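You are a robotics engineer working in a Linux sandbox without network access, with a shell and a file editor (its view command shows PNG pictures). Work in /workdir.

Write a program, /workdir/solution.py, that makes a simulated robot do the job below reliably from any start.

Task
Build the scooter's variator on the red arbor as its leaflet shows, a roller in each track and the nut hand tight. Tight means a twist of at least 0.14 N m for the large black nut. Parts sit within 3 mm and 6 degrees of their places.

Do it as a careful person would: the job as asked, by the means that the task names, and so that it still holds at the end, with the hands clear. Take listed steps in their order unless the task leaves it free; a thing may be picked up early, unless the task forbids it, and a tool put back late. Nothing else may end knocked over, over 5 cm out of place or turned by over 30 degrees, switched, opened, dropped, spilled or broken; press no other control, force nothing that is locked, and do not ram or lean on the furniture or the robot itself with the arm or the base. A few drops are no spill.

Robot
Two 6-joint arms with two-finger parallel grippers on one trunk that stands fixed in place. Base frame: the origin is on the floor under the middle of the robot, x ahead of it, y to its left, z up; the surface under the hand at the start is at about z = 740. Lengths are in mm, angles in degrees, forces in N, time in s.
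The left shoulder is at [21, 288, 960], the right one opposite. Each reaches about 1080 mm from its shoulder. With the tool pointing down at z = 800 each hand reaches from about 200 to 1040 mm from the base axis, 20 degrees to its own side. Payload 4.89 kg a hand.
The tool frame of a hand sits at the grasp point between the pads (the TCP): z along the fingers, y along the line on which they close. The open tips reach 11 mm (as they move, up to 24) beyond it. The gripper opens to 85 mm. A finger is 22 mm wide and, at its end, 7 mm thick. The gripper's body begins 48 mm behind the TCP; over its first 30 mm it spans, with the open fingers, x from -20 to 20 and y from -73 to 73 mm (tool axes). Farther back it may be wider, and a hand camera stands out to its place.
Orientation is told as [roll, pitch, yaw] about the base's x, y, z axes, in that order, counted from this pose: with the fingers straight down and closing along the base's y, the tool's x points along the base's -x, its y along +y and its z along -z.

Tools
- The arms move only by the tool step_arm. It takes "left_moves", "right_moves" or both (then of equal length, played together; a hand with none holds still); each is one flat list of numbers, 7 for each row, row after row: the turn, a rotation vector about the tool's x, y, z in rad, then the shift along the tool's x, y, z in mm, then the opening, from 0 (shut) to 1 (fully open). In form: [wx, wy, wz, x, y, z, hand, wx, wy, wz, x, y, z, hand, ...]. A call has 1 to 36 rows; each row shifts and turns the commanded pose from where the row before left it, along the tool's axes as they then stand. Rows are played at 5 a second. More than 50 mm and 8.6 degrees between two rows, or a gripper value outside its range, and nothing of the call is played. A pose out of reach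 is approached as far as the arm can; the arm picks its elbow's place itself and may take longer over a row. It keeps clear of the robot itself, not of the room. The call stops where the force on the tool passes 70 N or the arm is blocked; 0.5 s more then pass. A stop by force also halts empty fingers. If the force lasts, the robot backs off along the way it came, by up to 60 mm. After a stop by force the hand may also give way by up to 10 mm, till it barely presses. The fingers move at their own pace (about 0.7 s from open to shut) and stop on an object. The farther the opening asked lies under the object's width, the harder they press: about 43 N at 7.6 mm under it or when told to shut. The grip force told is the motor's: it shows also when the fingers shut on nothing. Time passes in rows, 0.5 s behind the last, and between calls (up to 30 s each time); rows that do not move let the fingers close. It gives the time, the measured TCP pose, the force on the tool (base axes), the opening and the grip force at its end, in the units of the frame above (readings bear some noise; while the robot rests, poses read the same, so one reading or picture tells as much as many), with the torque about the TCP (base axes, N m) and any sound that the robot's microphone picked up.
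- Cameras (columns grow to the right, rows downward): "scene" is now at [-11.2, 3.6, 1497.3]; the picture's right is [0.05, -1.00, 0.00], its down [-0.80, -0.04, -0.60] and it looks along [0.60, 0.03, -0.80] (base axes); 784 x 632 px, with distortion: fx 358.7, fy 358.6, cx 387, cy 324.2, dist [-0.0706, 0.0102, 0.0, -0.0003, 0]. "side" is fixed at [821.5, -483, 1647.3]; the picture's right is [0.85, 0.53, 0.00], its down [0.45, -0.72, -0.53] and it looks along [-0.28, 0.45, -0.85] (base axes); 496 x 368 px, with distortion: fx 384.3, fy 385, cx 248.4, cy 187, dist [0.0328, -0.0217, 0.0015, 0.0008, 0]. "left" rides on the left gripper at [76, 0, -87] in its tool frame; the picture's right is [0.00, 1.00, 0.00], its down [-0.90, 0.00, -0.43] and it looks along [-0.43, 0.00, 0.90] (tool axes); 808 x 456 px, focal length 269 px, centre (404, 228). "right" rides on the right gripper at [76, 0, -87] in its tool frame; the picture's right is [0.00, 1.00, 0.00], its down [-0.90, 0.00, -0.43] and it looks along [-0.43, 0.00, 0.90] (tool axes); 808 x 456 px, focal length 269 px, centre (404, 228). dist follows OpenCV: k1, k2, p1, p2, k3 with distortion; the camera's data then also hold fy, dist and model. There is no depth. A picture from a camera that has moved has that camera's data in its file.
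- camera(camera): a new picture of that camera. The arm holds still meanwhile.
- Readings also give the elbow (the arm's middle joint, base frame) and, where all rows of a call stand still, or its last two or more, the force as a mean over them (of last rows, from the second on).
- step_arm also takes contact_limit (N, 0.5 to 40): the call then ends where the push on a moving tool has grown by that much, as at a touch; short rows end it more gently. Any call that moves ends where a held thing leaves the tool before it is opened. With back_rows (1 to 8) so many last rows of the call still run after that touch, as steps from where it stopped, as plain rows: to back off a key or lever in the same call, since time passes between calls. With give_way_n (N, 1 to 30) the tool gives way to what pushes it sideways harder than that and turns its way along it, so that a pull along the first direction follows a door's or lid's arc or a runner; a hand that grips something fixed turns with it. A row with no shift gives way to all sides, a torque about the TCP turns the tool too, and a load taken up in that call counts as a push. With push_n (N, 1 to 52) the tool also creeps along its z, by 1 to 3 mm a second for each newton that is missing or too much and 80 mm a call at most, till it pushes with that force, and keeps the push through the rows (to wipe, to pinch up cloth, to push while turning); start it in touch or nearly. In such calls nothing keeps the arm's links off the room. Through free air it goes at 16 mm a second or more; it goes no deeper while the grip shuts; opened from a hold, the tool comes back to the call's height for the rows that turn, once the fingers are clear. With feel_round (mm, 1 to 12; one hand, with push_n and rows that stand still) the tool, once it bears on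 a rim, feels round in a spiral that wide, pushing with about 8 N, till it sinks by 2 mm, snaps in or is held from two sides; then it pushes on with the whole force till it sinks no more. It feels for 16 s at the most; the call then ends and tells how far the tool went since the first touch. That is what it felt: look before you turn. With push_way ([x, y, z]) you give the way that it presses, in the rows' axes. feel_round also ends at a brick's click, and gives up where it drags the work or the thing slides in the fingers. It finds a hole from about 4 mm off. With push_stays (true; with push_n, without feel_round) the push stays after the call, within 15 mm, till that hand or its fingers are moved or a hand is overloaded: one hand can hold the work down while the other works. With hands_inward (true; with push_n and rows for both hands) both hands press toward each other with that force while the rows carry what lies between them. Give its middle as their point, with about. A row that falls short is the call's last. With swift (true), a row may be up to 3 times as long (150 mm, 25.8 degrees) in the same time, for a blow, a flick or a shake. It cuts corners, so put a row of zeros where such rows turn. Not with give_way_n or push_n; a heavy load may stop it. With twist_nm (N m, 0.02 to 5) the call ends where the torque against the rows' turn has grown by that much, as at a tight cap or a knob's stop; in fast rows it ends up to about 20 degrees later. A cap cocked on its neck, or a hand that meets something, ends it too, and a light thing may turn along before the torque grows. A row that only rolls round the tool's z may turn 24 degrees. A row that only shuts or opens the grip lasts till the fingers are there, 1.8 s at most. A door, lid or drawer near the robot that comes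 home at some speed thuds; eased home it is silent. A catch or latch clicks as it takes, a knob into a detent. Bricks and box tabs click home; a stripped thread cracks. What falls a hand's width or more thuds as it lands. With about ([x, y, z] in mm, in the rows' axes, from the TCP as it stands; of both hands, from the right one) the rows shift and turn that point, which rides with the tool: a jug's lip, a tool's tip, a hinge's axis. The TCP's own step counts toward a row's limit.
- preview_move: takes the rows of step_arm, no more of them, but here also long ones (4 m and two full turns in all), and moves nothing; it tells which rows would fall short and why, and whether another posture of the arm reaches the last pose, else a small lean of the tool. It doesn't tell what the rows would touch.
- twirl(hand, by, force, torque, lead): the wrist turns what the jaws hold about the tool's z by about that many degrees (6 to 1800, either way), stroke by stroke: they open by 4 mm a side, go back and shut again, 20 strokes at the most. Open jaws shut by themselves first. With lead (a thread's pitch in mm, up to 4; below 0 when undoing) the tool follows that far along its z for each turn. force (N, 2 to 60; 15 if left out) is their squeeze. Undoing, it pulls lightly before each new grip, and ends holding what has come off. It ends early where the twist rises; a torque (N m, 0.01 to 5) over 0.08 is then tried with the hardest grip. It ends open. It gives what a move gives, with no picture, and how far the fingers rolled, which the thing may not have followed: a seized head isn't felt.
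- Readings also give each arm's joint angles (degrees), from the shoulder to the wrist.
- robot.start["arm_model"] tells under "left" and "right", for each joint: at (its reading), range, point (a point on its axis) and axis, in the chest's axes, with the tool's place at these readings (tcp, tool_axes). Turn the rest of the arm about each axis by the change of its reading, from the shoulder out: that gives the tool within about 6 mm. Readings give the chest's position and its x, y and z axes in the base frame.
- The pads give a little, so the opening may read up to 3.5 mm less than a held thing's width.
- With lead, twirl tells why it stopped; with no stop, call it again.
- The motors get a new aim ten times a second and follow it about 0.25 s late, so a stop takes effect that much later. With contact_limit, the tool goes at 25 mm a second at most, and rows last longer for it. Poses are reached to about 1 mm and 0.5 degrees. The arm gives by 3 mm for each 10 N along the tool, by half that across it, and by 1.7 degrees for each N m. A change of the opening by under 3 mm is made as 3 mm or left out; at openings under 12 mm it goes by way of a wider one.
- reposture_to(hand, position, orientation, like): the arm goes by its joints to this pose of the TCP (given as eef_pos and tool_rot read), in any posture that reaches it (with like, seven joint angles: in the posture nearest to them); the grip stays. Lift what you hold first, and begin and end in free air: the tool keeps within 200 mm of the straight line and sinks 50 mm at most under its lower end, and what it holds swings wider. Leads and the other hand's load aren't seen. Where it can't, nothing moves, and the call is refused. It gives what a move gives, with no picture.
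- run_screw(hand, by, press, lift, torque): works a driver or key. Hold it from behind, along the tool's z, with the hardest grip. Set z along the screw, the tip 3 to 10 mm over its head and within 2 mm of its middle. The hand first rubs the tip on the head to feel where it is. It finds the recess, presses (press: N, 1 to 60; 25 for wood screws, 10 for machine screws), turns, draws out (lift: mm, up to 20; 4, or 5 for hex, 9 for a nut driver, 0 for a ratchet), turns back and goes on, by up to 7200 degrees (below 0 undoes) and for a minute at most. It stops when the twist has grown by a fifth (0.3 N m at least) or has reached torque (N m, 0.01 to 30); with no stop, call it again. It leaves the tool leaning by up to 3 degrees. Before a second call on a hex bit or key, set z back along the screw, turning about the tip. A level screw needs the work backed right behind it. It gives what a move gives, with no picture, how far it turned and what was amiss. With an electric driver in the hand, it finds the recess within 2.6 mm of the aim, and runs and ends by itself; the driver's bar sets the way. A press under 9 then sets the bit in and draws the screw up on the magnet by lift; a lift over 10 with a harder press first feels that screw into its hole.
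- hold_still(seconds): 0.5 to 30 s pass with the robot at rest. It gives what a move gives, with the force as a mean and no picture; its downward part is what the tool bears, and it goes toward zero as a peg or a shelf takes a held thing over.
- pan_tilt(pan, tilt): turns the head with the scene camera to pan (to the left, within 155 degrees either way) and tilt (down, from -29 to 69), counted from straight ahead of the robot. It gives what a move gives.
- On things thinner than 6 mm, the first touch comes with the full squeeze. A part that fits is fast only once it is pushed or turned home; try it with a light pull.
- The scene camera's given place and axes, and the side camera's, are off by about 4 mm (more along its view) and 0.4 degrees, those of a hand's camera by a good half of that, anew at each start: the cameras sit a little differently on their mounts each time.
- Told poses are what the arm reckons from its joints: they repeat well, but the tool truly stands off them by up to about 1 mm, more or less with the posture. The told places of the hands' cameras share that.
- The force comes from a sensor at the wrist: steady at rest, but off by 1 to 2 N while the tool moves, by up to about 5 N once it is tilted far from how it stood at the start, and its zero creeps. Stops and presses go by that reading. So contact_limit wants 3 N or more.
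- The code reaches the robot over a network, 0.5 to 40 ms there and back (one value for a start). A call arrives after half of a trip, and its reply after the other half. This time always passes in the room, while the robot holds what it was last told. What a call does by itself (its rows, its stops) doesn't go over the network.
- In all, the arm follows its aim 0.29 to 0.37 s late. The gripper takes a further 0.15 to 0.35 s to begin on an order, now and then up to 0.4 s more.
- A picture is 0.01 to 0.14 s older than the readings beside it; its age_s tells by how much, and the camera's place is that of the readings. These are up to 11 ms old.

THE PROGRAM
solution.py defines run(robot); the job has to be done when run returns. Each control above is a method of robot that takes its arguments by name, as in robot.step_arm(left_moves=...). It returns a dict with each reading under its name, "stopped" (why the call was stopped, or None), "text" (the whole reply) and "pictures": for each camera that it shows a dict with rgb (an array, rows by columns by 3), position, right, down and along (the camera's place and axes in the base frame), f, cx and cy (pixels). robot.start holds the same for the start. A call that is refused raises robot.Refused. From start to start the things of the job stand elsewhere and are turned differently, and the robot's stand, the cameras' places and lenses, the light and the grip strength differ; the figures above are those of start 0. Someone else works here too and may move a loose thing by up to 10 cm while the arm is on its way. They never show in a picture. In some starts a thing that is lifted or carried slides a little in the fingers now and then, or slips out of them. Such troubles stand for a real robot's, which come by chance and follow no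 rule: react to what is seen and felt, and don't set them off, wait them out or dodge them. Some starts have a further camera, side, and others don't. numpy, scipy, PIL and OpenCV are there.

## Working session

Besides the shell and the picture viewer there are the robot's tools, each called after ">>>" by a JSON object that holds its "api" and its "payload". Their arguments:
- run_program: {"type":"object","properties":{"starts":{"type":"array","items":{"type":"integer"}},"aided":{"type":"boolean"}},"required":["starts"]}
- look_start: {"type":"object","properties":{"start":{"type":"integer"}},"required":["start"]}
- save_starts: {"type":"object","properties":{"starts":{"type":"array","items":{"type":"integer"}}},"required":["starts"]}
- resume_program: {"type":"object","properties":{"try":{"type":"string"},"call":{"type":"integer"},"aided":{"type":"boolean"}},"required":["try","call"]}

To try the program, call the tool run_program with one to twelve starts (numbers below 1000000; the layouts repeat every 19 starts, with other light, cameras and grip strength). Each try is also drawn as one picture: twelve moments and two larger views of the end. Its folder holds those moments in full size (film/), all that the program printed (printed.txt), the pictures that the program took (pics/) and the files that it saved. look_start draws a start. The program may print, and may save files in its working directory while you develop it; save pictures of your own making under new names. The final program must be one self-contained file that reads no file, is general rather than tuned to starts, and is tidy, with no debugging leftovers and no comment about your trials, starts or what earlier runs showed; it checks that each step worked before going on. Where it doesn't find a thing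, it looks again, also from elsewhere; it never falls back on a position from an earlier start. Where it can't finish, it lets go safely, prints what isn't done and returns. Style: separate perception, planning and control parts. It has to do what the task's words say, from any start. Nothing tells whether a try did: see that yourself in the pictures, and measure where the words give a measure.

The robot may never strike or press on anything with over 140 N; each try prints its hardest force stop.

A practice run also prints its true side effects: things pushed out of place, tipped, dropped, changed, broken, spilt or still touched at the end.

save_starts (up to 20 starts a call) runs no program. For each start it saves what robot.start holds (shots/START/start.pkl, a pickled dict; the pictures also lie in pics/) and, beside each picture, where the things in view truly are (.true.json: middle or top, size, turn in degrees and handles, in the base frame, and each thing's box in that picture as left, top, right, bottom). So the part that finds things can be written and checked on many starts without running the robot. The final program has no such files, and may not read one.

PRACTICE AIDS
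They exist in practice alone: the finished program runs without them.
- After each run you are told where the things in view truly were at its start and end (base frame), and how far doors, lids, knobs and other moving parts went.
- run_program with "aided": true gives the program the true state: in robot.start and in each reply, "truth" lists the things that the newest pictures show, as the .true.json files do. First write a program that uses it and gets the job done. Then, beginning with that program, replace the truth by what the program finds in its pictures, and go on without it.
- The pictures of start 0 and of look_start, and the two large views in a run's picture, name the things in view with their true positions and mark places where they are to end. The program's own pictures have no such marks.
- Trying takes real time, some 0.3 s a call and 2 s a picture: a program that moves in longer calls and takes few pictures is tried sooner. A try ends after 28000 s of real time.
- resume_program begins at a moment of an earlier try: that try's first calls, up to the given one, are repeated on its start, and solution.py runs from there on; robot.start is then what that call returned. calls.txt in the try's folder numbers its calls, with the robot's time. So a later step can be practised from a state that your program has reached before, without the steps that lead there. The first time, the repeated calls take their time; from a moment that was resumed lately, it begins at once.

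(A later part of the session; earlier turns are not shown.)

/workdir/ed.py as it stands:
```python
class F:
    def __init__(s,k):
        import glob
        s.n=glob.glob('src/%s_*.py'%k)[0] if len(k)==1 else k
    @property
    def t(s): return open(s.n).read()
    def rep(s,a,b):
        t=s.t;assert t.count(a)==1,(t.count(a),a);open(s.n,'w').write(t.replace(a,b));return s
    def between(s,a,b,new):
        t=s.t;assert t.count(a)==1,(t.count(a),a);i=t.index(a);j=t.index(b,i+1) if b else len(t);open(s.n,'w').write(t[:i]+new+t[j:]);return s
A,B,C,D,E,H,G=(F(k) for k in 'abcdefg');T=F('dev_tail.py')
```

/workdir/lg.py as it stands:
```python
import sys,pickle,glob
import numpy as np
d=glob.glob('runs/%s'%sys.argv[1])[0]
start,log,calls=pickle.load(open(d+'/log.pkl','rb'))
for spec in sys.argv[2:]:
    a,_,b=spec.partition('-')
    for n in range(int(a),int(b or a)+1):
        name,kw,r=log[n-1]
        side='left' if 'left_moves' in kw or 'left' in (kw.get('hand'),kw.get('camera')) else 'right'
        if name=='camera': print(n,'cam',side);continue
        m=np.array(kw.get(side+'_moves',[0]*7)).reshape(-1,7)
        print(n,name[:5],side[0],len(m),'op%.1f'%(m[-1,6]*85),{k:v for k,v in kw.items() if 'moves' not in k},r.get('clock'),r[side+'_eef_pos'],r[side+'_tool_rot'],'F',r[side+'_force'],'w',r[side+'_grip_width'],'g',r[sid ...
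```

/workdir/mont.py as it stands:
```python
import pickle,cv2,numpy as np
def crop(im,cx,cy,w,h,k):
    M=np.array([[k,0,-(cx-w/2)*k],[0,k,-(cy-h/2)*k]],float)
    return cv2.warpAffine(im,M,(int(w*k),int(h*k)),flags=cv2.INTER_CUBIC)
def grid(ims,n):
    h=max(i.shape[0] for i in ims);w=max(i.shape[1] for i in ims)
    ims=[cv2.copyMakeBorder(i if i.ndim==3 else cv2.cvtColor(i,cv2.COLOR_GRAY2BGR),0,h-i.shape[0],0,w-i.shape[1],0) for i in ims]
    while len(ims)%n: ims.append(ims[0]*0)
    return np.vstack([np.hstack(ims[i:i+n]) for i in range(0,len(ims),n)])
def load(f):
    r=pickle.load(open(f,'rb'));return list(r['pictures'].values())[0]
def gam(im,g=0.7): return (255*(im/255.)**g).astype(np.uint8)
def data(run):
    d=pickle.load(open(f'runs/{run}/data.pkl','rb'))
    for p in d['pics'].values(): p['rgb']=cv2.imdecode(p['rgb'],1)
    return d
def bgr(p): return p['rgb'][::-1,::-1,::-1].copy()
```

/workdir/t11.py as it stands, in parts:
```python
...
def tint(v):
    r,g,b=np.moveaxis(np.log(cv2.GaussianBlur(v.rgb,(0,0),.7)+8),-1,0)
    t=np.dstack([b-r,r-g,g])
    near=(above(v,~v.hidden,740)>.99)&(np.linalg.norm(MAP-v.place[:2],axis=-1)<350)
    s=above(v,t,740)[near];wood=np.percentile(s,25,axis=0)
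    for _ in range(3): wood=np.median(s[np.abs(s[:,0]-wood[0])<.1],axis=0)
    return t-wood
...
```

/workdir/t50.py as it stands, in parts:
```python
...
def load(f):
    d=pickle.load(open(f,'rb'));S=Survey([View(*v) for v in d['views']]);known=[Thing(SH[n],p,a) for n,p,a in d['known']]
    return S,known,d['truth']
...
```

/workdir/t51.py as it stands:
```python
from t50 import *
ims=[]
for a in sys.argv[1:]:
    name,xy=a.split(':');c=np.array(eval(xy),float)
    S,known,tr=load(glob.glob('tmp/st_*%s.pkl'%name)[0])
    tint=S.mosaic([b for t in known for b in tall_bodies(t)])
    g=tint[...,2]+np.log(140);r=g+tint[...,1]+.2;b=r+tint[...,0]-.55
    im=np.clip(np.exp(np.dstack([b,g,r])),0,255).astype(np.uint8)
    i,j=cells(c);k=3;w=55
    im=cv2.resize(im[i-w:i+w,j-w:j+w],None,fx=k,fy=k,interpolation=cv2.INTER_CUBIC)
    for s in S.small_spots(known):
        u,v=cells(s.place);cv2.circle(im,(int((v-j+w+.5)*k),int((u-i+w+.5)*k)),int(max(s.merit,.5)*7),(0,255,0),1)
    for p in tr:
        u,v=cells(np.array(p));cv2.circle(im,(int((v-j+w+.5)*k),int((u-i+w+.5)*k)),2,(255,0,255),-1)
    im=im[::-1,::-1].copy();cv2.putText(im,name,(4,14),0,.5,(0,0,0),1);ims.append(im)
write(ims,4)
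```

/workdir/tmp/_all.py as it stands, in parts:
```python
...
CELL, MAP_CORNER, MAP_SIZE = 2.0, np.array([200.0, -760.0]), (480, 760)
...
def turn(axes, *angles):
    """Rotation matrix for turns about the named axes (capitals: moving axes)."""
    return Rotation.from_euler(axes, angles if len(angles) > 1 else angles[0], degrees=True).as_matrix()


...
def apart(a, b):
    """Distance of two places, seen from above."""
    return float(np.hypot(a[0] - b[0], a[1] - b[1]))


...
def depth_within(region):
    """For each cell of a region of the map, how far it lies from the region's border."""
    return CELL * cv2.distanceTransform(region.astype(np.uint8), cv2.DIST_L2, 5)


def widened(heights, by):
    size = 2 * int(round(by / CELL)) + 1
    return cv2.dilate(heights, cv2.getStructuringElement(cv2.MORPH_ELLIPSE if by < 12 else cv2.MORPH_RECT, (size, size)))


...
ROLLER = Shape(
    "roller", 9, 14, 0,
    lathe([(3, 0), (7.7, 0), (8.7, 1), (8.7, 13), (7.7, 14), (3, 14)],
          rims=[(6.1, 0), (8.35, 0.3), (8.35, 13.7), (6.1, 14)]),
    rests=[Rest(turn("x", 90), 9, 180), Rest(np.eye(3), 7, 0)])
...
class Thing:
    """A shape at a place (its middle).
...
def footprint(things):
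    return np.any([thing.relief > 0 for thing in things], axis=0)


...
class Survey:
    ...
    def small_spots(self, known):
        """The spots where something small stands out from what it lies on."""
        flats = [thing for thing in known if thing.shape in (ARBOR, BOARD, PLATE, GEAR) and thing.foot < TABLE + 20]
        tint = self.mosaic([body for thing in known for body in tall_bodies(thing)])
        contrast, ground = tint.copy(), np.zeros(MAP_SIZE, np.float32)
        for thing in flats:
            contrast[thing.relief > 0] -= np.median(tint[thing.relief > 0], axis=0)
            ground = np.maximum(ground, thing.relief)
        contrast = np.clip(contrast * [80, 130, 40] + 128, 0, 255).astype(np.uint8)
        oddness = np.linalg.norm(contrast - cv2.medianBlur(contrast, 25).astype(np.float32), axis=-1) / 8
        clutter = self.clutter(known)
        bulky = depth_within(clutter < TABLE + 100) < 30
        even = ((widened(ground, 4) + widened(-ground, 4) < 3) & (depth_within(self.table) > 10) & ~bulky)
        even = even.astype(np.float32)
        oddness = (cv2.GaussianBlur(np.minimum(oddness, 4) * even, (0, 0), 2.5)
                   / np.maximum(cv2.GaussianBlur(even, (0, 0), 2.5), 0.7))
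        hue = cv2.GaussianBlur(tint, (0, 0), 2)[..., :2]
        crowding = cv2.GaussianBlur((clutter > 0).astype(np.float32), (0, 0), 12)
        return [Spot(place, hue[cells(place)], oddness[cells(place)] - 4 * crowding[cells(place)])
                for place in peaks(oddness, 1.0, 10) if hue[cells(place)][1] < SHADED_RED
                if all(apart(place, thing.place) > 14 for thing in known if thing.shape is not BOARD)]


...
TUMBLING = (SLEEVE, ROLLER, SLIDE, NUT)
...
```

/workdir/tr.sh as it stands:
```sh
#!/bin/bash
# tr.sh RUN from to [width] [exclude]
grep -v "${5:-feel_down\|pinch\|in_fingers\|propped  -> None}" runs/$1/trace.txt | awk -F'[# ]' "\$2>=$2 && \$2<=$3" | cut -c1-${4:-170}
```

```bash
cd /workdir && cat src/e_plan.py
```

```text
# =============================================================================
# Planning: the leaflet, and how each part is held and put in
# =============================================================================

def spiral(*radii):
    return [(*(r * heading(a))[:2], 0) for r in radii for a in (0, 180, 90, 270, 45, 225, 135, 315)]


ANY_YAW = tuple(range(0, 360, 10))
BY_SIXTHS = tuple(range(0, 360, 60))
SIDEWAYS = [(0, y * s, 0) for y in (1.2, 2.4) for s in (1, -1)]
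ROUND_RIB = [(x, y, 0) for x, y in ((-1, 0), (1, 0), (0, 1), (0, -1), (-1, 1.3), (-1, -1.3), (1, 1), (1, -1))]
ROUND_POST = spiral(1.2, 2.4)
NOTCH_SEARCH = [(0, 0, a) for a in (4, -4, 8, -8, 13, -13)] + ROUND_POST


@dataclass(frozen=True)
class Step:
    """One picture of the leaflet."""
    count: int            # how many of the part go on
    foot: float           # the height of its seat over the table
    tips: float           # how far over its foot the finger tips hold it
    width: float          # its width there
    yaws: tuple           # the hand's yaws against the part's that give this hold
    enough: float         # how far short of its depth it may be let go
    nudges: list          # where to try when it catches: along the seat's x and y, and in yaw
    drop: float = 0.0     # how far over its seat it is let go
    squeeze: float = 8.0
    leeway: float = 1.0   # how much higher the tips may hold it
    flats: float = np.inf  # if it has eight facets there, its width across them


LEAFLET = {
    FACE: Step(1, 36.0, 28.0, 29.5, ANY_YAW, 12, ROUND_POST, squeeze=10, flats=28.6),
    SHIM: Step(1, 70.0, -2.5, 29.8, ANY_YAW, 12, ROUND_POST, drop=3, squeeze=5.5, leeway=4.5, flats=28.6),
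    SLEEVE: Step(1, 72.0, 12.0, 22.6, ANY_YAW, 12, ROUND_POST, leeway=4, flats=22.2),
    CUP: Step(1, 71.4, 22.0, 35.6, BY_SIXTHS, 8, ROUND_POST),
    ROLLER: Step(6, 82.0, 9.5, 14.0, (0, 180), 1.6, SIDEWAYS, drop=3),
    PLATE: Step(1, 101.2, 4.5, 26.3, ANY_YAW, 2.5, NOTCH_SEARCH, flats=24.8),
    SLIDE: Step(3, 96.2, 9.5, 19.0, (0, 180), 2.5, ROUND_RIB),
    GEAR: Step(1, 112.6, 2.5, 55.5, ANY_YAW, 6, ROUND_POST),
    WASHER: Step(1, 122.6, -2.0, 26.2, ANY_YAW, 8, ROUND_POST, drop=3, squeeze=5.5, leeway=4.5, flats=25.0),
    NUT: Step(1, 125.7, 3.0, 19.0, BY_SIXTHS, 4, spiral(1.0, 2.0), drop=8.6, leeway=2),
}
LARGE = (FACE, CUP, PLATE, GEAR)
RINGS = (SHIM, WASHER)
TUMBLING = (SLEEVE, ROLLER, SLIDE, NUT)
THREAD_PITCH, HAND_TIGHT = 1.75, 0.28


class Stack:
    """The arbor, as each hand has measured it, and the parts that are on it."""

    def __init__(self, arbors):
        self.arbors = arbors
        self.parts = {shape: [] for shape in LEAFLET}

    @property
    def arbor(self):
        return self.arbors["left"]

    @property
    def things(self):
        return [self.arbor, *(thing for things in self.parts.values() for thing in things)]

    def has(self, thing):
        """Whether a thing takes up the room of one of its kind that is in its seat."""
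        return any(np.linalg.norm(thing.place - other.place) < 14 for other in self.parts[thing.shape])

    def seats(self, shape, side):
        """All places of a kind of part, taken or not."""
        base, rest = self.arbors[side].point(0, 0, 0), shape.rests[0]
        z = base[2] + LEAFLET[shape].foot + rest.height
        if shape in (ROLLER, SLIDE):
            carrier, radius, angles = (CUP, 30.5, TRACKS) if shape is ROLLER else (PLATE, 43.1, RIBS)
            carrier = self.parts[carrier][0]
            return [Thing(shape, np.array([*(carrier.place + radius * heading(carrier.yaw + a))[:2], z]),
                          turn("z", carrier.yaw + a) @ rest.axes) for a in angles]
        yaw = self.parts[CUP][0].yaw if shape is PLATE else self.arbor.yaw + 180
        return [Thing(shape, np.array([*base[:2], z]), turn("z", yaw))]

    def free_seats(self, shape, side):
        return [seat for seat in self.seats(shape, side)
                if all(apart(seat.place, thing.place) > 10 for thing in self.parts[shape])]


# =============================================================================
# Planning: reach and clearance
# =============================================================================

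class Arm:
    """Where an arm's wrist lies for poses of its tool, and how well it reaches them."""

    def __init__(self, start, side):
        model, chest = start["arm_model"][side], np.array(start["chest axes"])
        points = np.array([*model["point"], model["tcp"]]) @ chest + start["chest position"]
        axes = np.array(model["axis"]) @ chest
        wrist = points[6] + axes[6] * ((points[5] - points[6]) @ axes[6])
        self.side, self.outward = side, 1 if side == "left" else -1
        self.pivot = points[0]
        self.span = sum(np.linalg.norm(np.cross(points[b] - points[a], axes[1])) for a, b in ((1, 3), (3, 4)))
        self.offset = (wrist - self.pivot) @ axes[1]
        self.link = abs((wrist - points[4]) @ axes[5])
        self.hand = np.linalg.norm(wrist - points[7])
        self.unreached = []

    def posture(self, poses):
        """For each pose: the three joints of the wrist, the arm's bearing and the hand's twist against it."""
        axes = tool_axes(poses)
        wrist = poses[:, :3] - self.hand * axes[..., 2]
        away = (wrist - self.pivot)[:, :2]
        facing = bearing(away) - np.degrees(np.arcsin(np.clip(self.offset / np.linalg.norm(away, axis=1), -1, 1)))
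        across = heading(facing + 90)
        ahead = unit(np.cross(axes[..., 2], across))
        twist = np.degrees(np.arctan2(-(axes[..., 0] * np.cross(ahead, axes[..., 2])).sum(axis=1),
                                      -(axes[..., 0] * ahead).sum(axis=1)))
        bend = wrist - self.link * ahead
        return np.stack([wrist, bend, bend - self.offset * across], axis=1), facing, twist

    def unwound(self, poses):
        """The poses, each with that count of its yaw which the wrist can turn to."""
        poses = np.array(poses, float)
        _, facing, twist = self.posture(poses)
        poses[:, 3] = facing + twist + wrap(poses[:, 3] - facing - twist)
        return poses

    def reaches(self, poses):
        stretch = np.linalg.norm(self.posture(poses)[0][:, 2] - self.pivot, axis=1)
        return (stretch > 160) & (stretch < self.span - 12)

    def strain(self, poses):
        """A cost for each pose, endless if it is out of reach, locks the wrist or lies too far on the other arm's side."""
        joints, facing, twist = self.posture(poses)
        crossing = np.maximum(-self.outward * poses[:, 1],
                              -self.outward * joints[:, 0, 1] + np.maximum(330 - joints[:, 0, 0], 0))
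        locking = np.abs((tool_axes(poses)[..., 2] * heading(facing + 90)).sum(axis=1))
        within = (np.abs(twist) < 164) & (locking < 0.88) & self.reaches(poses) & (crossing < 270)
        failures = sum((np.abs(poses - pose) < [40, 40, 100, 25, 25, 25]).all(axis=1) for pose in self.unreached)
        return np.where(within, (twist / 130) ** 2 + np.maximum(crossing, 0) / 150 + 8 * failures, np.inf)


@lru_cache
def hand_points(*widths):
    """Points on the finger pads, and on the rest of the hand with its camera, in the tool frame."""
    def filled(box, step):
        return box_corners(*(np.linspace(a, b, int(abs(b - a) / step) + 2) for a, b in box))

    boxes = [gripper_boxes(width) for width in widths]
    pads = [filled(box, 7) for b in boxes for box in (b[0], b[3])]
    rest = [filled(box, 16) for b in boxes for box in (b[1], b[2], b[4], b[5])]
    rest += [filled(CAMERA_BOX, 16), filled(BACK_BOX, 16), filled(BODY_BOX, 22)]
    rest += [circle(38, z, 14)[:, :3] for z in (-100, -135, -170, -205)]
    return np.vstack(pads), np.vstack(rest)


class Terrain:
    """Height maps of the table: one of the known things, and one with all else that may stand there."""

    def __init__(self, things, clutter):
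        self.known = np.max([np.full(MAP_SIZE, TABLE, np.float32), *(thing.relief for thing in things)], axis=0)
        self.all = np.maximum(self.known, clutter).astype(np.float32)
        self.unsure = widened(clutter.astype(np.float32), 110) > TABLE + 70
        self.maps = {}

    def lack(self, poses, points, margin, wary, floor=TABLE):
        """How far each pose must rise for its points (in the tool or the base frame) to keep a margin to the sides."""
        if (margin, wary) not in self.maps:
            self.maps[margin, wary] = widened(self.all if wary else self.known, margin)
        if points.ndim == 2:
            points = poses[:, None, :3] + points @ np.swapaxes(tool_axes(poses), 1, 2)
        return (np.maximum(self.maps[margin, wary][cells(points)], floor) - points[..., 2]).max(axis=1)

    def wrist_lack(self, arm, poses, wary):
        return self.lack(poses, arm.posture(poses)[0] - 62 * UP, 56, wary)

    def headroom_lack(self, arm, poses, width, load=None, floor=TABLE):
        """How far each pose must rise to pass well clear of everything, with its load."""
        points = np.vstack([*hand_points(round(width)), *([load.shape.hull @ load.axes.T + load.place] if load else [])])
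        lack = np.maximum(self.lack(poses, points, 12, False, floor), self.lack(poses, points, 6, True)) + 14
        return np.minimum(np.maximum(lack, self.wrist_lack(arm, poses, True)), TABLE + 300 - poses[:, 2])

    def crowding(self, arm, poses, opening, width):
        """A cost for gripping at each pose, endless if the hand would touch a known thing."""
        pads, rest = hand_points(round(opening), round(width))
        touches = ((self.lack(poses, pads, 2, False) > 0) | (self.lack(poses, rest, 4, False) > -2)
                   | (self.wrist_lack(arm, poses, False) > 0))
        cost = (1.5 * (self.lack(poses, pads, 4, False) > 0) + 0.7 * (self.lack(poses, pads, 8, False) > 0)
                + 1.0 * (self.lack(poses, rest, 12, False) > 0))
        for lack in (self.lack(poses, pads, 4, True), self.lack(poses, rest, 8, True), self.wrist_lack(arm, poses, True)):
            cost = cost + np.maximum(lack, 0) / 12
        return np.where(touches, np.inf, cost)

    def calls_for_care(self, pose):
        """Whether a pose is so near something tall and unknown that the hand should feel its way there."""
        return bool(self.unsure[cells(pose)] and pose[2] < TABLE + 250)

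    def levels(self, place, within):
        """The heights on which something near a place may rest."""
        heights = np.sort(self.known[np.linalg.norm(MAP - place[:2], axis=-1) < within])
        groups = np.split(heights, np.flatnonzero(np.diff(heights) > 1.8) + 1)
        return [float(np.median(g)) for g in groups if len(g) > 0.15 * len(heights)]

    def in_sight(self, eyes, point, from_distance):
        """Whether each eye sees a point, leaving aside what is close to that point."""
        rays = unit(eyes - point)
        samples = point + rays[:, None] * np.arange(from_distance, 130, 3.0)[:, None]
        return (self.known[cells(samples)] < samples[..., 2]).all(axis=1)


def straight(start, goal, step):
    """The poses of a straight move, one for each row."""
    way = goal - start
    count = int(max(1, np.ceil(np.linalg.norm(way[:3]) / step), np.ceil(np.abs(way[3:]).sum() / 8)))
    return [start + way * (k + 1) / count for k in range(count)]


def hop(arm, terrain, start, goal, width, load):
    """A way that passes over whatever lies between or may have been put there; a load goes no higher than that takes."""
    fine = np.array([start, *straight(start, goal, 8)])
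    if load:
        fine[1:-1, 2] = min(start[2], goal[2])
    step = 30 if load else 42
    floor = TABLE + (apart(start, goal) > 30) * (31 if load else 45)
    needed = fine[:, 2] + np.maximum(terrain.headroom_lack(arm, fine, width, load, floor), 0)
    along = np.linspace(0, max(apart(start, goal), 1), len(fine))
    fine[:, 2] = (needed - (1.5 if load else 0.8) * np.maximum(np.abs(along[:, None] - along) - step, 0)).max(axis=1)
    way = [start]
    for k, pose in enumerate(fine):
        if k in (0, len(fine) - 1) or len(straight(way[-1], fine[k + 1], step)) > 1:
            way += straight(way[-1], pose, step)
    return way[1:] + straight(way[-1], goal, step)


def route(arm, terrain, start, goal, width, load):
    """The way to a goal: over what lies between or, if that is tall, round it on the robot's side."""
    def effort(way):
        poses = np.array([start, *way])
        return np.linalg.norm(np.diff(poses[:, :3], axis=0), axis=1).sum() + 500 * (~arm.reaches(poses)).sum()

    ways = [hop(arm, terrain, start, goal, width, load)]
    if max(pose[2] for pose in ways[0]) > max(start[2], goal[2], TABLE + 170) + 10 or effort(ways[0]) > 1000:
        for x in (780, 700, 620):
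            corners = np.array([make_pose([min(p[0], x), p[1], max(p[2], TABLE + 100)], *p[3:]) for p in (start, goal)])
            corners[:, 2] += np.maximum(terrain.headroom_lack(arm, corners, width, load), 0)
            ways.append([pose for a, b in zip([start, *corners], [*corners, goal])
                         for pose in hop(arm, terrain, a, b, width, load)])
    return min(ways, key=effort)


def viewpoints(arm, terrain, point, now, count=2):
    """Poses from which the hand camera sees a point closely, from different sides, and their mean cost."""
    poses = arm.unwound([make_pose(point + 58 * turn("ZY", yaw, pitch) @ UP, yaw, pitch)
                         for pitch in (0, 25) for yaw in range(0, 360, 15)])
    rise = np.maximum(terrain.headroom_lack(arm, poses, 85), 0)
    poses[:, 2] += rise
    eyes = poses[:, :3] + tool_axes(poses) @ [76, 0, -87]
    cost = rise / 25 + poses[:, 4] / 5 + 0.5 * arm.strain(poses) + 6 * ~terrain.in_sight(eyes, point, 14)
    chosen, total = [], 0.0
    for _ in range(count):
        best = np.argmin(cost + np.abs(poses[:, 3] - (chosen[-1] if chosen else now)[3]) / 300)
        total += min(cost[best], 30)
        if np.isfinite(cost[best]):
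            chosen.append(poses[best])
            cost = cost + 8 * (np.abs(wrap(poses[:, 3] - poses[best, 3])) < 88)
    return chosen, total / count


# =============================================================================
# Planning: grasps
# =============================================================================

FINGER_CORNER = np.array([11.0, 0.0, 22.5])


@dataclass
class Grasp:
    """A way to take a thing."""
    thing: Thing
    side: str
    pose: np.ndarray
    width: float
    opening: float
    cost: float
    flip: float = 0.0     # the turn that it gets if it is only put elsewhere
    press: float = 0.0    # how much deeper the hand then aims, to keep its tips on what a thin ring lies on


def poses_for(arm, hold, seat, period):
    """The poses that bring a held thing to a seat, turned by any multiple of a period (0: anyhow)."""
    turns = Rotation.from_euler("z", np.arange(0, 360, max(period, 10))[:, None], degrees=True).as_matrix()
    axes = turns @ seat.axes @ hold.axes.T
    angles = Rotation.from_matrix(axes @ TOOL_DOWN).as_euler("ZYX", degrees=True)
    return arm.unwound(np.hstack([seat.place - axes @ hold.place, angles]))


def seat_pose(arm, hold, seats):
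    """The easiest pose that brings a held part to one of the seats, and that seat; or None."""
    period = 0 if hold.shape in (GEAR, NUT) else hold.shape.rests[0].period
    options = [(cost, pose, seat) for seat in seats for poses in [poses_for(arm, hold, seat, period)]
               for cost, pose in zip(arm.strain(poses), poses) if np.isfinite(cost)]
    return min(options, key=lambda o: o[0])[1:] if options else None


def mounting_grasps(thing, arms, terrain):
    """The grasps with which a part can go straight on the arbor, best first."""
    step, grasps = LEAFLET[thing.shape], []
    if thing.lean > (7 if thing.shape in TUMBLING else 35):
        return grasps
    frame, thin = thing.axes @ thing.shape.rests[0].axes.T, step.tips < 0
    tcp = thing.place + frame[:, 2] * (step.tips - thing.shape.rests[0].height + tip_reach(step.width))
    angles = Rotation.from_matrix([frame @ turn("z", yaw) for yaw in step.yaws]).as_euler("ZYX", degrees=True)
    for arm, (slack, cost) in product(arms, ((10 if thing.shape is CUP or thin else 14, 0), (8, 1.2))):
        poses = arm.unwound([make_pose(tcp, *a) for a in angles])
        pads = hand_points(round(step.width + slack), round(step.width))[0]
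        rise = np.clip(terrain.lack(poses, pads, 2, False) + 0.3, 0, step.leeway)
        poses[:, 2] += rise
        costs = cost + rise / 2 + arm.strain(poses) + terrain.crowding(arm, poses, step.width + slack, step.width)
        grasps += [Grasp(thing, arm.side, pose, step.width, step.width + slack, c, press=thin * r)
                   for pose, c, r in zip(poses, costs, rise) if np.isfinite(c)]
    return sorted(grasps, key=lambda g: g.cost)


def off_flats(width, flats):
    """The angle by which fingers stand off two of a part's eight facets, from the width that they measure."""
    return 22.5 - float(np.degrees(np.arccos(min(max(width / flats, 1) * np.cos(np.radians(22.5)), 1))))


def flipped(thing, yaw, flip):
    return thing.moved(np.array([0, 0, 0, 0, flip, 0]), turn("z", yaw))


def moving_grasps(thing, arms, terrain):
    """The grasps with which a small part can be put elsewhere, and on the way set upright; best first."""
    grasps, thin = [], LEAFLET[thing.shape].tips < 0
    period = 90 if thing.shape is SLIDE or abs(thing.axes[2, 2]) < 0.9 else 60 if thing.shape is NUT else 15
    for angle in range(0, 360, 15):
        yaw, square = thing.yaw + angle, angle % period == 0
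        width = float(np.ptp(thing.edges @ heading(yaw + 90)))
        skew = abs(np.sin(2 * np.arccos(np.clip(thing.axes[:, 2] @ heading(yaw + 90), -1, 1)))) + (not square)
        holds = [(pitch, 0, aside, abs(pitch) / 25 + abs(aside) / 2 + 12 * (thing.lean > 45))
                 for pitch, aside in product((0, -20, 20, -35, 35, 50), (0, -2, 2, -5, 5, -8, 8))]
        holds += [(pitch, flip, 0, 0 if flipped(thing, yaw, flip).lean < 30 else 6) for pitch, flip in ((-35, 90), (55, -90))
                  if square and flipped(thing, yaw, flip).lean < thing.lean - 45]
        deepest = [moving_pose(thing, width, yaw, *hold[:3]) for hold in holds]
        for arm, (slack, more) in product(arms, ((14, 0), (8, 1.2))):
            poses = arm.unwound(deepest)
            pads = hand_points(round(width + slack), round(width))[0]
            poses[:, 2] += np.maximum(terrain.lack(poses, pads, 2, False) + (0.3 if thin else 1), 0)
            bite = tip_reach(width) - np.array([thing.seen_from(pose).place[2] for pose in poses])
            under_middle = thing.place[2] - poses[:, 2] - (pads @ tool_axes(poses)[:, 2].T).min(axis=0)
            shallow = np.maximum(0.8 - under_middle, 0)
            costs = (more + 6 * skew + (3 - bite) / 2 + 4 * (shallow > 0) + 2 * shallow + arm.strain(poses)
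                     + terrain.crowding(arm, poses, width + slack, width))
            costs[(bite < -4) | (shallow > 4)] = np.inf
            grasps += [Grasp(thing, arm.side, pose, width, width + slack, cost + hold[3], hold[1], 2.5 * (thin or short > 0))
                       for pose, cost, hold, short in zip(poses, costs, holds, shallow) if np.isfinite(cost)]
    return sorted(grasps, key=lambda g: g.cost)


def moving_pose(thing, width, yaw, pitch, flip, aside):
    """The pose for a deep hold with which the thing, once flipped, still reaches lower than the fingers."""
    pose = make_pose(thing.place, yaw, pitch)
    pose = shifted(pose, tool_axes(pose) @ [aside, 0, 3 - tip_reach(width)])
    if not flip:
        return pose
    new_up = -np.sign(flip) * heading(yaw)
    pads = pose[:3] + hand_points(round(width))[0] @ tool_axes(pose).T
    return shifted(pose, new_up * max((thing.edges @ new_up).min() - (pads @ new_up).min(), 0))


def turning_grasps(face, arms, terrain):
    """The grasps that stand an upturned pulley face on its rim: the fingers' corners go in between its boss and its vanes."""
    axes = [face.axes @ turn("XZY", 180, yaw, -35) for yaw in ANY_YAW]
    poses = [make_pose(face.point(0, 0, 7), *a) for a in Rotation.from_matrix(axes).as_euler("ZYX", degrees=True)]
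    grasps = []
    for arm in arms:
        own = arm.unwound([shifted(pose, -tool_axes(pose) @ FINGER_CORNER) for pose in poses])
        costs = arm.strain(own) + terrain.crowding(arm, own, 42, 34)
        grasps += [Grasp(face, arm.side, pose, 34, 42, cost, flip=110) for pose, cost in zip(own, costs) if np.isfinite(cost)]
    return grasps


def laying_down(pose):
    """The poses with which the fingers, on which a disc leans, draw their corners out of it and let it slide down."""
    corner, steep = pose[:3] + tool_axes(pose) @ FINGER_CORNER, make_pose([0, 0, 0], pose[3], 30)
    return [shifted(steep, corner + back * heading(pose[3]) - down * UP - tool_axes(steep) @ FINGER_CORNER)
            for back, down in ((13, 7), (80, 24))]


def table_pose(arm, terrain, places, hold, attitude, width):
    """The easiest pose that sets a held thing on the table at one of the places, in a given attitude.

    A thing that is left lying gets its top toward the robot, from where it can be set upright.
    """
    options = []
    for rank, place in enumerate(places):
        seat = replace(attitude, place=np.array([*place, TABLE + attitude.place[2] - attitude.foot]))
        poses = poses_for(arm, hold, seat, 0)
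        costs = 0.3 * rank + arm.strain(poses) + terrain.crowding(arm, poses + [0, 0, 4, 0, 0, 0], width + 14, width)
        costs += 2 * (hold.shape in ONE_WAY_UP) * (tool_axes(poses) @ hold.axes[:, 2])[:, 0]
        options += [(cost, pose) for cost, pose in zip(costs, poses) if np.isfinite(cost)]
    return min(options, key=lambda o: o[0])[1] if options else None


def free_places(survey, things, clutter, near, radius):
    """Other places on the bare table with room for a part and a slanted hand, away from the arbor; the best first."""
    room = depth_within(survey.bare & ~footprint(things)) - radius
    wrist_room = np.minimum(depth_within(clutter < TABLE + 100), MAP[..., 0] - 180)
    arbor = next(thing for thing in things if thing.shape is ARBOR)
    from_arbor, way = (np.linalg.norm(MAP - place[:2], axis=-1) for place in (arbor.place, near))
    fair = (room > 23) & (wrist_room > 130) & (from_arbor > 150) & (way > 50) & (np.abs(MAP) < [850, 480]).all(axis=-1)
    merit = fair * (200 + np.minimum(room, 63) + np.minimum(wrist_room, 250) / 4 - way / 8)
    places = []
    while len(places) < 8 and merit.max() > 0:
        places.append(MAP[np.unravel_index(merit.argmax(), MAP_SIZE)])
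        merit[np.linalg.norm(MAP - places[-1], axis=-1) < 70] = 0
    return places


# =============================================================================
# Planning: pushing a ring that is too thin to be pinched off a bare top
# =============================================================================

STRADDLE, RUN_UP = 38.0, 45.0


def way_lengths(place, region):
    """For each cell of the map, about how long the way to it from a place is within a region; endless if there is none."""
    reached, lengths = np.zeros(MAP_SIZE, np.uint8), np.zeros(MAP_SIZE, np.int16)
    reached[cells(place)] = 1
    for _ in range(600):
        lengths += 1 - reached
        reached = widened(reached, CELL) & region
    return np.where(reached, CELL * lengths, np.inf)


class Top:
    """The top of the board or of the table, and the ways along which a ring can be pushed on it."""

    def __init__(self, region, edges, terrain):
        self.edges, self.terrain, self.level = edges, terrain, edges[0, 2]
        self.room = np.minimum(depth_within(terrain.all < self.level + 1), depth_within(terrain.all < TABLE + 150) - 70)
        self.depth = depth_within(region)

    def free(self, ring):
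        """Where the ring's middle may come to be; near its present place, the margins are as small as they are there."""
        here, close = cells(ring.place), np.linalg.norm(MAP - ring.place[:2], axis=-1) < 40
        return ((self.room > np.where(close, min(self.room[here] - 2, 19), 19))
                & (self.depth > np.where(close, min(self.depth[here] - 2, 9), 9)))

    def best_edge(self, ring, arms):
        """The point of an edge to which the ring is pushed most easily, and the outward direction there; or None."""
        points, outward = self.edges[:, :3], np.cross(self.edges[:, 3:], UP)
        run_ups = points - np.linspace(0, RUN_UP + 12, 8)[:, None, None] * outward
        poses = np.array([make_pose(point + 12 * way + 30 * UP, bearing(way)) for point, way in zip(points, outward)])
        costs = np.min([arm.strain(p) + self.terrain.crowding(arm, p, STRADDLE, 28)
                        for arm in arms for p in (poses, poses + [0, 0, 0, 180, 0, 0])], axis=0)
        costs += way_lengths(ring.place, self.free(ring))[cells(points - RUN_UP * outward)] / 100
        costs[(self.depth[cells(run_ups[-1])] < 28) | (self.room[cells(run_ups)].min(axis=0) < 26)] = np.inf
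        return (points[costs.argmin()], outward[costs.argmin()]) if np.isfinite(costs.min()) else None

    def stroke(self, arms, place, by, yaw):
        """The arm, and its first pose, whose open fingers keep clearest on a straight way close over the top; or None."""
        start, options = make_pose([*place[:2], self.level + 3 + tip_reach(STRADDLE)], yaw), []
        for arm, half_turn in product(arms, (0, 180)):
            poses = arm.unwound(np.array([start, *straight(start, shifted(start, by), 10)]) + [0, 0, 0, half_turn, 0, 0])
            costs = arm.strain(poses) + self.terrain.crowding(arm, poses, STRADDLE, STRADDLE)
            options.append((costs.max(), arm.side, poses[0]))
        cost, side, pose = min(options, key=lambda o: o[0])
        return (side, pose) if np.isfinite(cost) else None

    def push(self, ring, arms, to, facing):
        """The arm, first pose and shift with which a finger, facing in a direction, pushes the ring to a place; or None."""
        by = (to - ring.place + heading(facing) * (STRADDLE - LEAFLET[ring.shape].flats) / 2) * [1, 1, 0]
        found = self.stroke(arms, ring.place, by, facing + 90)
        return found and (*found, by)

    def push_toward(self, ring, arms, goal):
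        """The straight push that brings the ring farthest on its way to a goal, and where it ends; or None."""
        free, facings = self.free(ring), np.arange(0, 360, 2.0)
        rays = ring.place + heading(facings)[:, None] * np.arange(6, 160, 1.5)[:, None]
        costs = way_lengths(goal, free)[cells(rays)] + 3 * np.maximum(33 - self.room[cells(rays)], 0)
        costs[~np.logical_and.accumulate(free[cells(rays)], axis=1)] = np.inf
        for k in np.argsort(costs.min(axis=1))[:np.isfinite(costs[:, 0]).sum()]:
            to = rays[k, costs[k].argmin()]
            if push := self.push(ring, arms, to, facings[k]):
                return push, to
        return None
```

```bash
cd /workdir && cp -r src tmp/src_bak_1500 && cat > tmp/e.py <<'EOF'
from ed import *
D.rep('''        even = ((widened(ground, 4) + widened(-ground, 4) < 3) & (depth_within(self.table) > 10) & ~bulky)
        even = even.astype(np.float32)
''','''        taken = depth_within(~footprint([thing for thing in known if thing.shape in TUMBLING])) < 4
        even = (widened(ground, 4) + widened(-ground, 4) < 3) & (depth_within(self.table) > 10)
        even = (even & tint.any(axis=2) & ~bulky & ~taken).astype(np.float32)
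''')
D.rep('''        hue = cv2.GaussianBlur(tint, (0, 0), 2)[..., :2]
''','''        unlike_arbor = tint.any(axis=2) * np.exp(-8 * np.maximum(tint[..., 1] - 0.15, 0)) + 1e-6
        hue = (cv2.GaussianBlur(tint[..., :2] * unlike_arbor[..., None], (0, 0), 2)
               / cv2.GaussianBlur(unlike_arbor, (0, 0), 2)[..., None])
''')
D.rep('''    return np.any([thing.relief > 0 for thing in things], axis=0)
''','''    return np.any([np.zeros(MAP_SIZE, bool), *(thing.relief > 0 for thing in things)], axis=0)
''')
EOF
PYTHONPATH=. python3 tmp/e.py; head -20 rl.py
```

```text
# offline access to a recorded run:  R=Run('019_start1'); R.call(n) -> (name,args,kw,result); R.view(n)
from dev import *
import os
M=use()
SH={v.name:v for v in vars(M).values() if isinstance(v,M.Shape)}
class Run:
    def __init__(s,run):
        s.dir=glob.glob('runs/%s*'%run)[0] if not os.path.isdir('runs/'+run) else 'runs/'+run
        s.start,s.log,s.calls=pickle.load(open(s.dir+'/log.pkl','rb'));s.cache={}
    def truth(s,n):
        while s.log[n-1][0]!='camera': n-=1
        return s.log[n-1][2].get('truth') or []
    def rgb(s,n,side):
        fs=sorted((f for f in glob.glob(s.dir+'/pics/*.png') if '/000_' not in f),key=lambda f:int(f.split('/')[-1].split('_')[0]))
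        f=fs[sum(c[0]=='camera' for c in s.log[:n])-1];assert side in f
        return cv2.imread(f)[...,::-1]
    def un(s,x):
        if isinstance(x,tuple) and x and isinstance(x[0],str):
            if x[0]=='#view':
                _,n,side,pose,w,mount,hue=x
```

```bash
cd /workdir && grep -n "def use" -A14 dev.py; (python3 t50.py 0 > tmp/c0.txt & python3 t50.py 1 > tmp/c1.txt; wait); sort tmp/c0.txt tmp/c1.txt | cut -c1-260
```

```text
3:def use(*mods):
4-    src=''.join(open(f).read() for f in sorted(glob.glob('src/*.py')) if not mods or f[4] in mods)
5-    open('tmp/_all.py','w').write(src)
6-    sys.path.insert(0,'tmp'); sys.modules.pop('_all',None)
7-    import _all
8-    sys._getframe(1).f_globals.update({k:v for k,v in vars(_all).items() if not k.startswith('__')})
9-    return _all
10-def draw(view,outlines,centre,w=120,h=None,k=4,text=None,g=0.7):
11-    h=h or w
12-    c=view.pixels(np.array(centre,float)) if len(centre)==3 else np.array(centre,float)
13-    im=gam(crop(view.rgb[...,::-1].astype(np.uint8).copy(),c[0],c[1],w,h,k),g)
14-    for o,col in zip(outlines,[(0,0,255),(0,255,0),(255,0,255),(255,255,0)]*9):
15-        for q in view.pixels(o[:,:3]):
16-            cv2.circle(im,tuple(((q-c+[w/2,h/2])*k*4).round().astype(int)),3,col,-1,cv2.LINE_AA,2)
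17-    im=im[::-1,::-1].copy()
036_start129_217 28 piece(658,123)A(30,39) MISSED
036_start129_40 29 piece(670,95)A(42,11) MISSED
036_start130_40 35 
036_start131_40 30 
036_start132_40 28 
036_start133_40 31 
036_start134_40 28 
036_start135_40 36 
036_start136_40 34 
036_start137_40 36 
041_start138_40 26 
041_start139_40 29 
041_start140_40 24 
041_start141_201 32 
041_start141_40 26 sleeve(692,-281)B(81,-133) m3.4 h[ 0.49 -0.17] behind 1; nut(822,-151)B(223,-16) MISSED
041_start142_40 25 
041_start143_40 37 nut(474,-225)B(-203,-2) m2.6 h[ 0.13 -0.01] behind 1
041_start143_78 44 
041_start144_203 26 piece(621,-67)A(-48,-42) MISSED
041_start144_40 24 piece(635,-27)A(-30,-4) MISSED
041_start145_40 30 
041_start146_40 33 
041_start147_40 26 
042_start150_265 32 
042_start151_270 32 
042_start152_272 30 
042_start153_267 25 
042_start154_270 27 sleeve(534,-255)B(-110,-22) m2.6 h[-0.01  0.  ] behind 1
044_start148_339 26 sleeve(708,-196)B(26,-68) m3.2 h[-0.02  0.01] behind 1; piece(523,44)B(-150,177) m3.2 h[ 0.37 -0.13] behind 1; piece(662,-173)B(-18,-43) m3.0 h[ 0.28 -0.1 ] behind 1; piece(932,-178)B(251,-57) m3.4 h[ 0.24 -0.09] behind 1; nut(692,60)A(66,-
044_start149_269 29 piece(612,18)A(8,47) m1.8 h[0.   0.31] behind 8
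044_start149_440 38 piece(635,-3)A(31,25) MISSED; nut(677,-298)B(26,-34) m2.4 h[ 0.17 -0.04] behind 2
044_start155_265 30 
044_start156_257 36 sleeve(508,-216)B(-122,40) m2.0 h[ 0.02 -0.01] behind 2; piece(538,-207)B(-91,47) MISSED
044_start156_419 29 piece(538,-207)B(-91,46) MISSED
044_start157_259 30 piece(600,-23)A(-33,-15) MISSED
044_start157_422 34 piece(579,-45)A(-52,-38) MISSED
044_start158_267 32 
044_start158_430 35 
044_start159_266 26 
044_start160_274 31 
044_start161_262 26 weight(571,-262)B(-44,-39) MISSED
044_start161_425 33 weight(581,-152)B(-44,70) MISSED; weight(575,-221)B(-43,1) MISSED
044_start162_266 27 /workdir/tmp/_all.py:81: RuntimeWarning: overflow encountered in multiply
  return CELL * cv2.distanceTransform(region.astype(np.uint8), cv2.DIST_L2, 5)
/workdir/tmp/_all.py:81: RuntimeWarning: overflow encountered in multiply
  return CELL * cv2.distanceTransform(region.astype(np.uint8), cv2.DIST_L2, 5)
```

```bash
cd /workdir && cat > tmp/e.py <<'EOF'
from ed import *
D.rep('''        taken = depth_within(~footprint([thing for thing in known if thing.shape in TUMBLING])) < 4
''','''        taken = ndimage.binary_dilation(footprint([thing for thing in known if thing.shape in TUMBLING]), iterations=2)
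''')
EOF
PYTHONPATH=. python3 tmp/e.py; python3 t51.py 156_257:538,-207 156_419:538,-207 149_269:612,18 158_267:633,64 141_40:822,-151 161_262:571,-262 157_259:600,-23 154_270:534,-255
```

```text
(no output)
```

View /workdir/tmp/a.png

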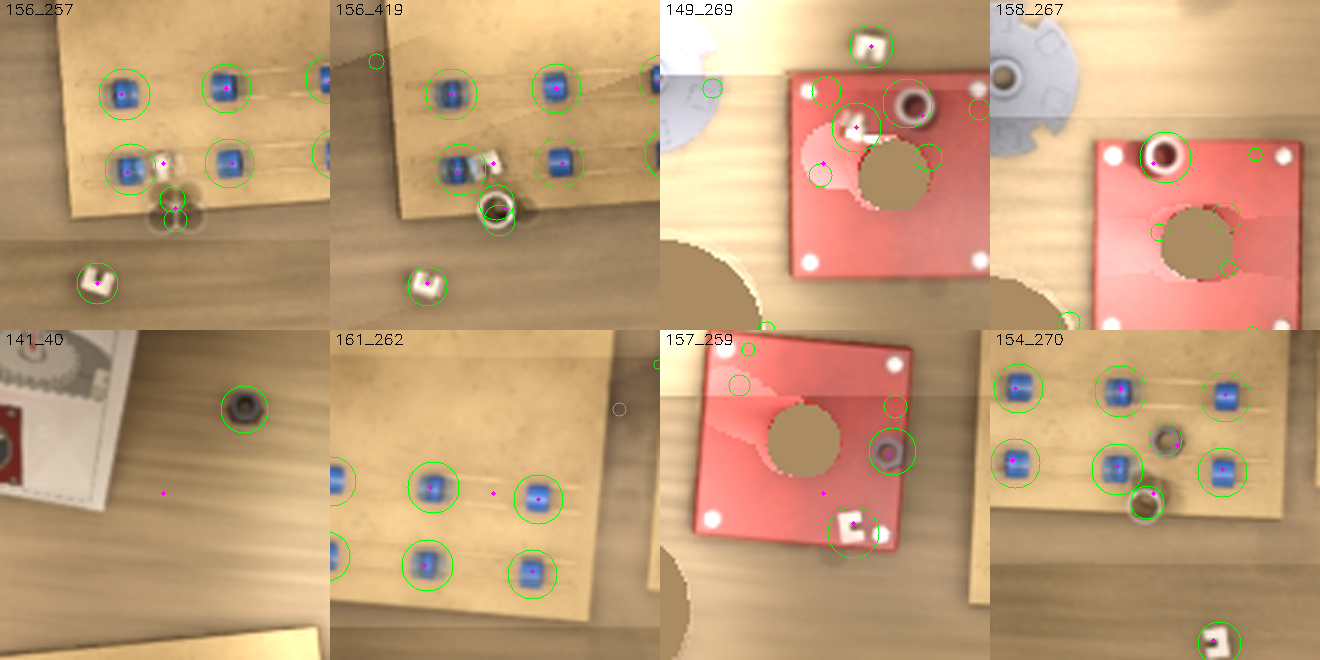

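```bash
cd /workdir && cat > t52.py <<'EOF'
from t50 import *
for nm in ('156_257','156_419'):
    S,known,tr=load(glob.glob('tmp/st_*%s.pkl'%nm)[0])
    print([t.shape.name for t in known])
    b=known[1]
    for p,n in tr.items():
        if n=='weight': known.append(Thing(ROLLER,np.array(p),turn('z',b.yaw)@ROLLER.rests[0].axes))
    for s in S.small_spots(known):
        if apart(s.place,(538,-207))<40: print(nm,s)
EOF
python3 t52.py; ./tr.sh 044_start155 445 462 220; python3 lg.py 044_start155 451-456 | cut -c1-900
```

```text
['arbor', 'roller board', 'pulley face', 'roller cup', 'ramp plate', 'starter gear']
156_257 Spot(place=array([ 536., -206.]), hue=array([ 0.27184287, -0.09635118], dtype=float32), merit=np.float32(2.6383936))
156_257 Spot(place=array([ 514., -214.]), hue=array([ 0.02383268, -0.010633  ], dtype=float32), merit=np.float32(1.9825978))
156_257 Spot(place=array([ 500., -216.]), hue=array([ 0.05959655, -0.01322171], dtype=float32), merit=np.float32(1.7178667))
['arbor', 'roller board', 'pulley face', 'roller cup', 'ramp plate', 'starter gear']
156_419 Spot(place=array([ 536., -198.]), hue=array([ 0.3841732 , -0.13987234], dtype=float32), merit=np.float32(3.150121))
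156_419 Spot(place=array([ 512., -210.]), hue=array([ 0.01863392, -0.0047337 ], dtype=float32), merit=np.float32(2.6535006))
156_419 Spot(place=array([ 500., -212.]), hue=array([ 0.11665901, -0.03239033], dtype=float32), merit=np.float32(2.3151114))
#452 put_down [0]
#454 SETBACK the left arm did not get there
#454 put_down []
#456 SETBACK the left arm did not get there
#456 put_down []
#458 SETBACK the left arm did not get there
#458 put_down []
#460 SETBACK the left arm did not get there
#460 put_down []
451 cam left
452 step_ l 2 op11.0 {} 770.0 [647.7, -76.0, 796.7] [0.0, 35.0, -7.0] F [-0.7, 1.3, -1.7] w 18.8 g 31.1  
453 step_ l 15 op11.0 {} 772.0 [646.1, -75.1, 905.0] [-0.1, 34.9, -7.0] F [-0.5, 1.4, -1.5] w 18.8 g 30.5  
454 step_ l 8 op11.0 {'contact_limit': 20.0} 776.9 [649.0, -75.9, 797.9] [0.2, 34.7, -7.4] F [-0.3, 1.5, -1.2] w 18.8 g 30.4  
455 step_ l 16 op11.0 {} 778.9 [647.7, -74.5, 900.6] [0.1, 34.7, -7.4] F [-0.5, 1.3, -1.5] w 18.8 g 31.1  
456 step_ l 8 op11.0 {'contact_limit': 20.0} 783.6 [650.6, -74.8, 798.4] [0.2, 34.2, -8.4] F [-1.0, 1.3, -1.3] w 18.8 g 31.0  
```

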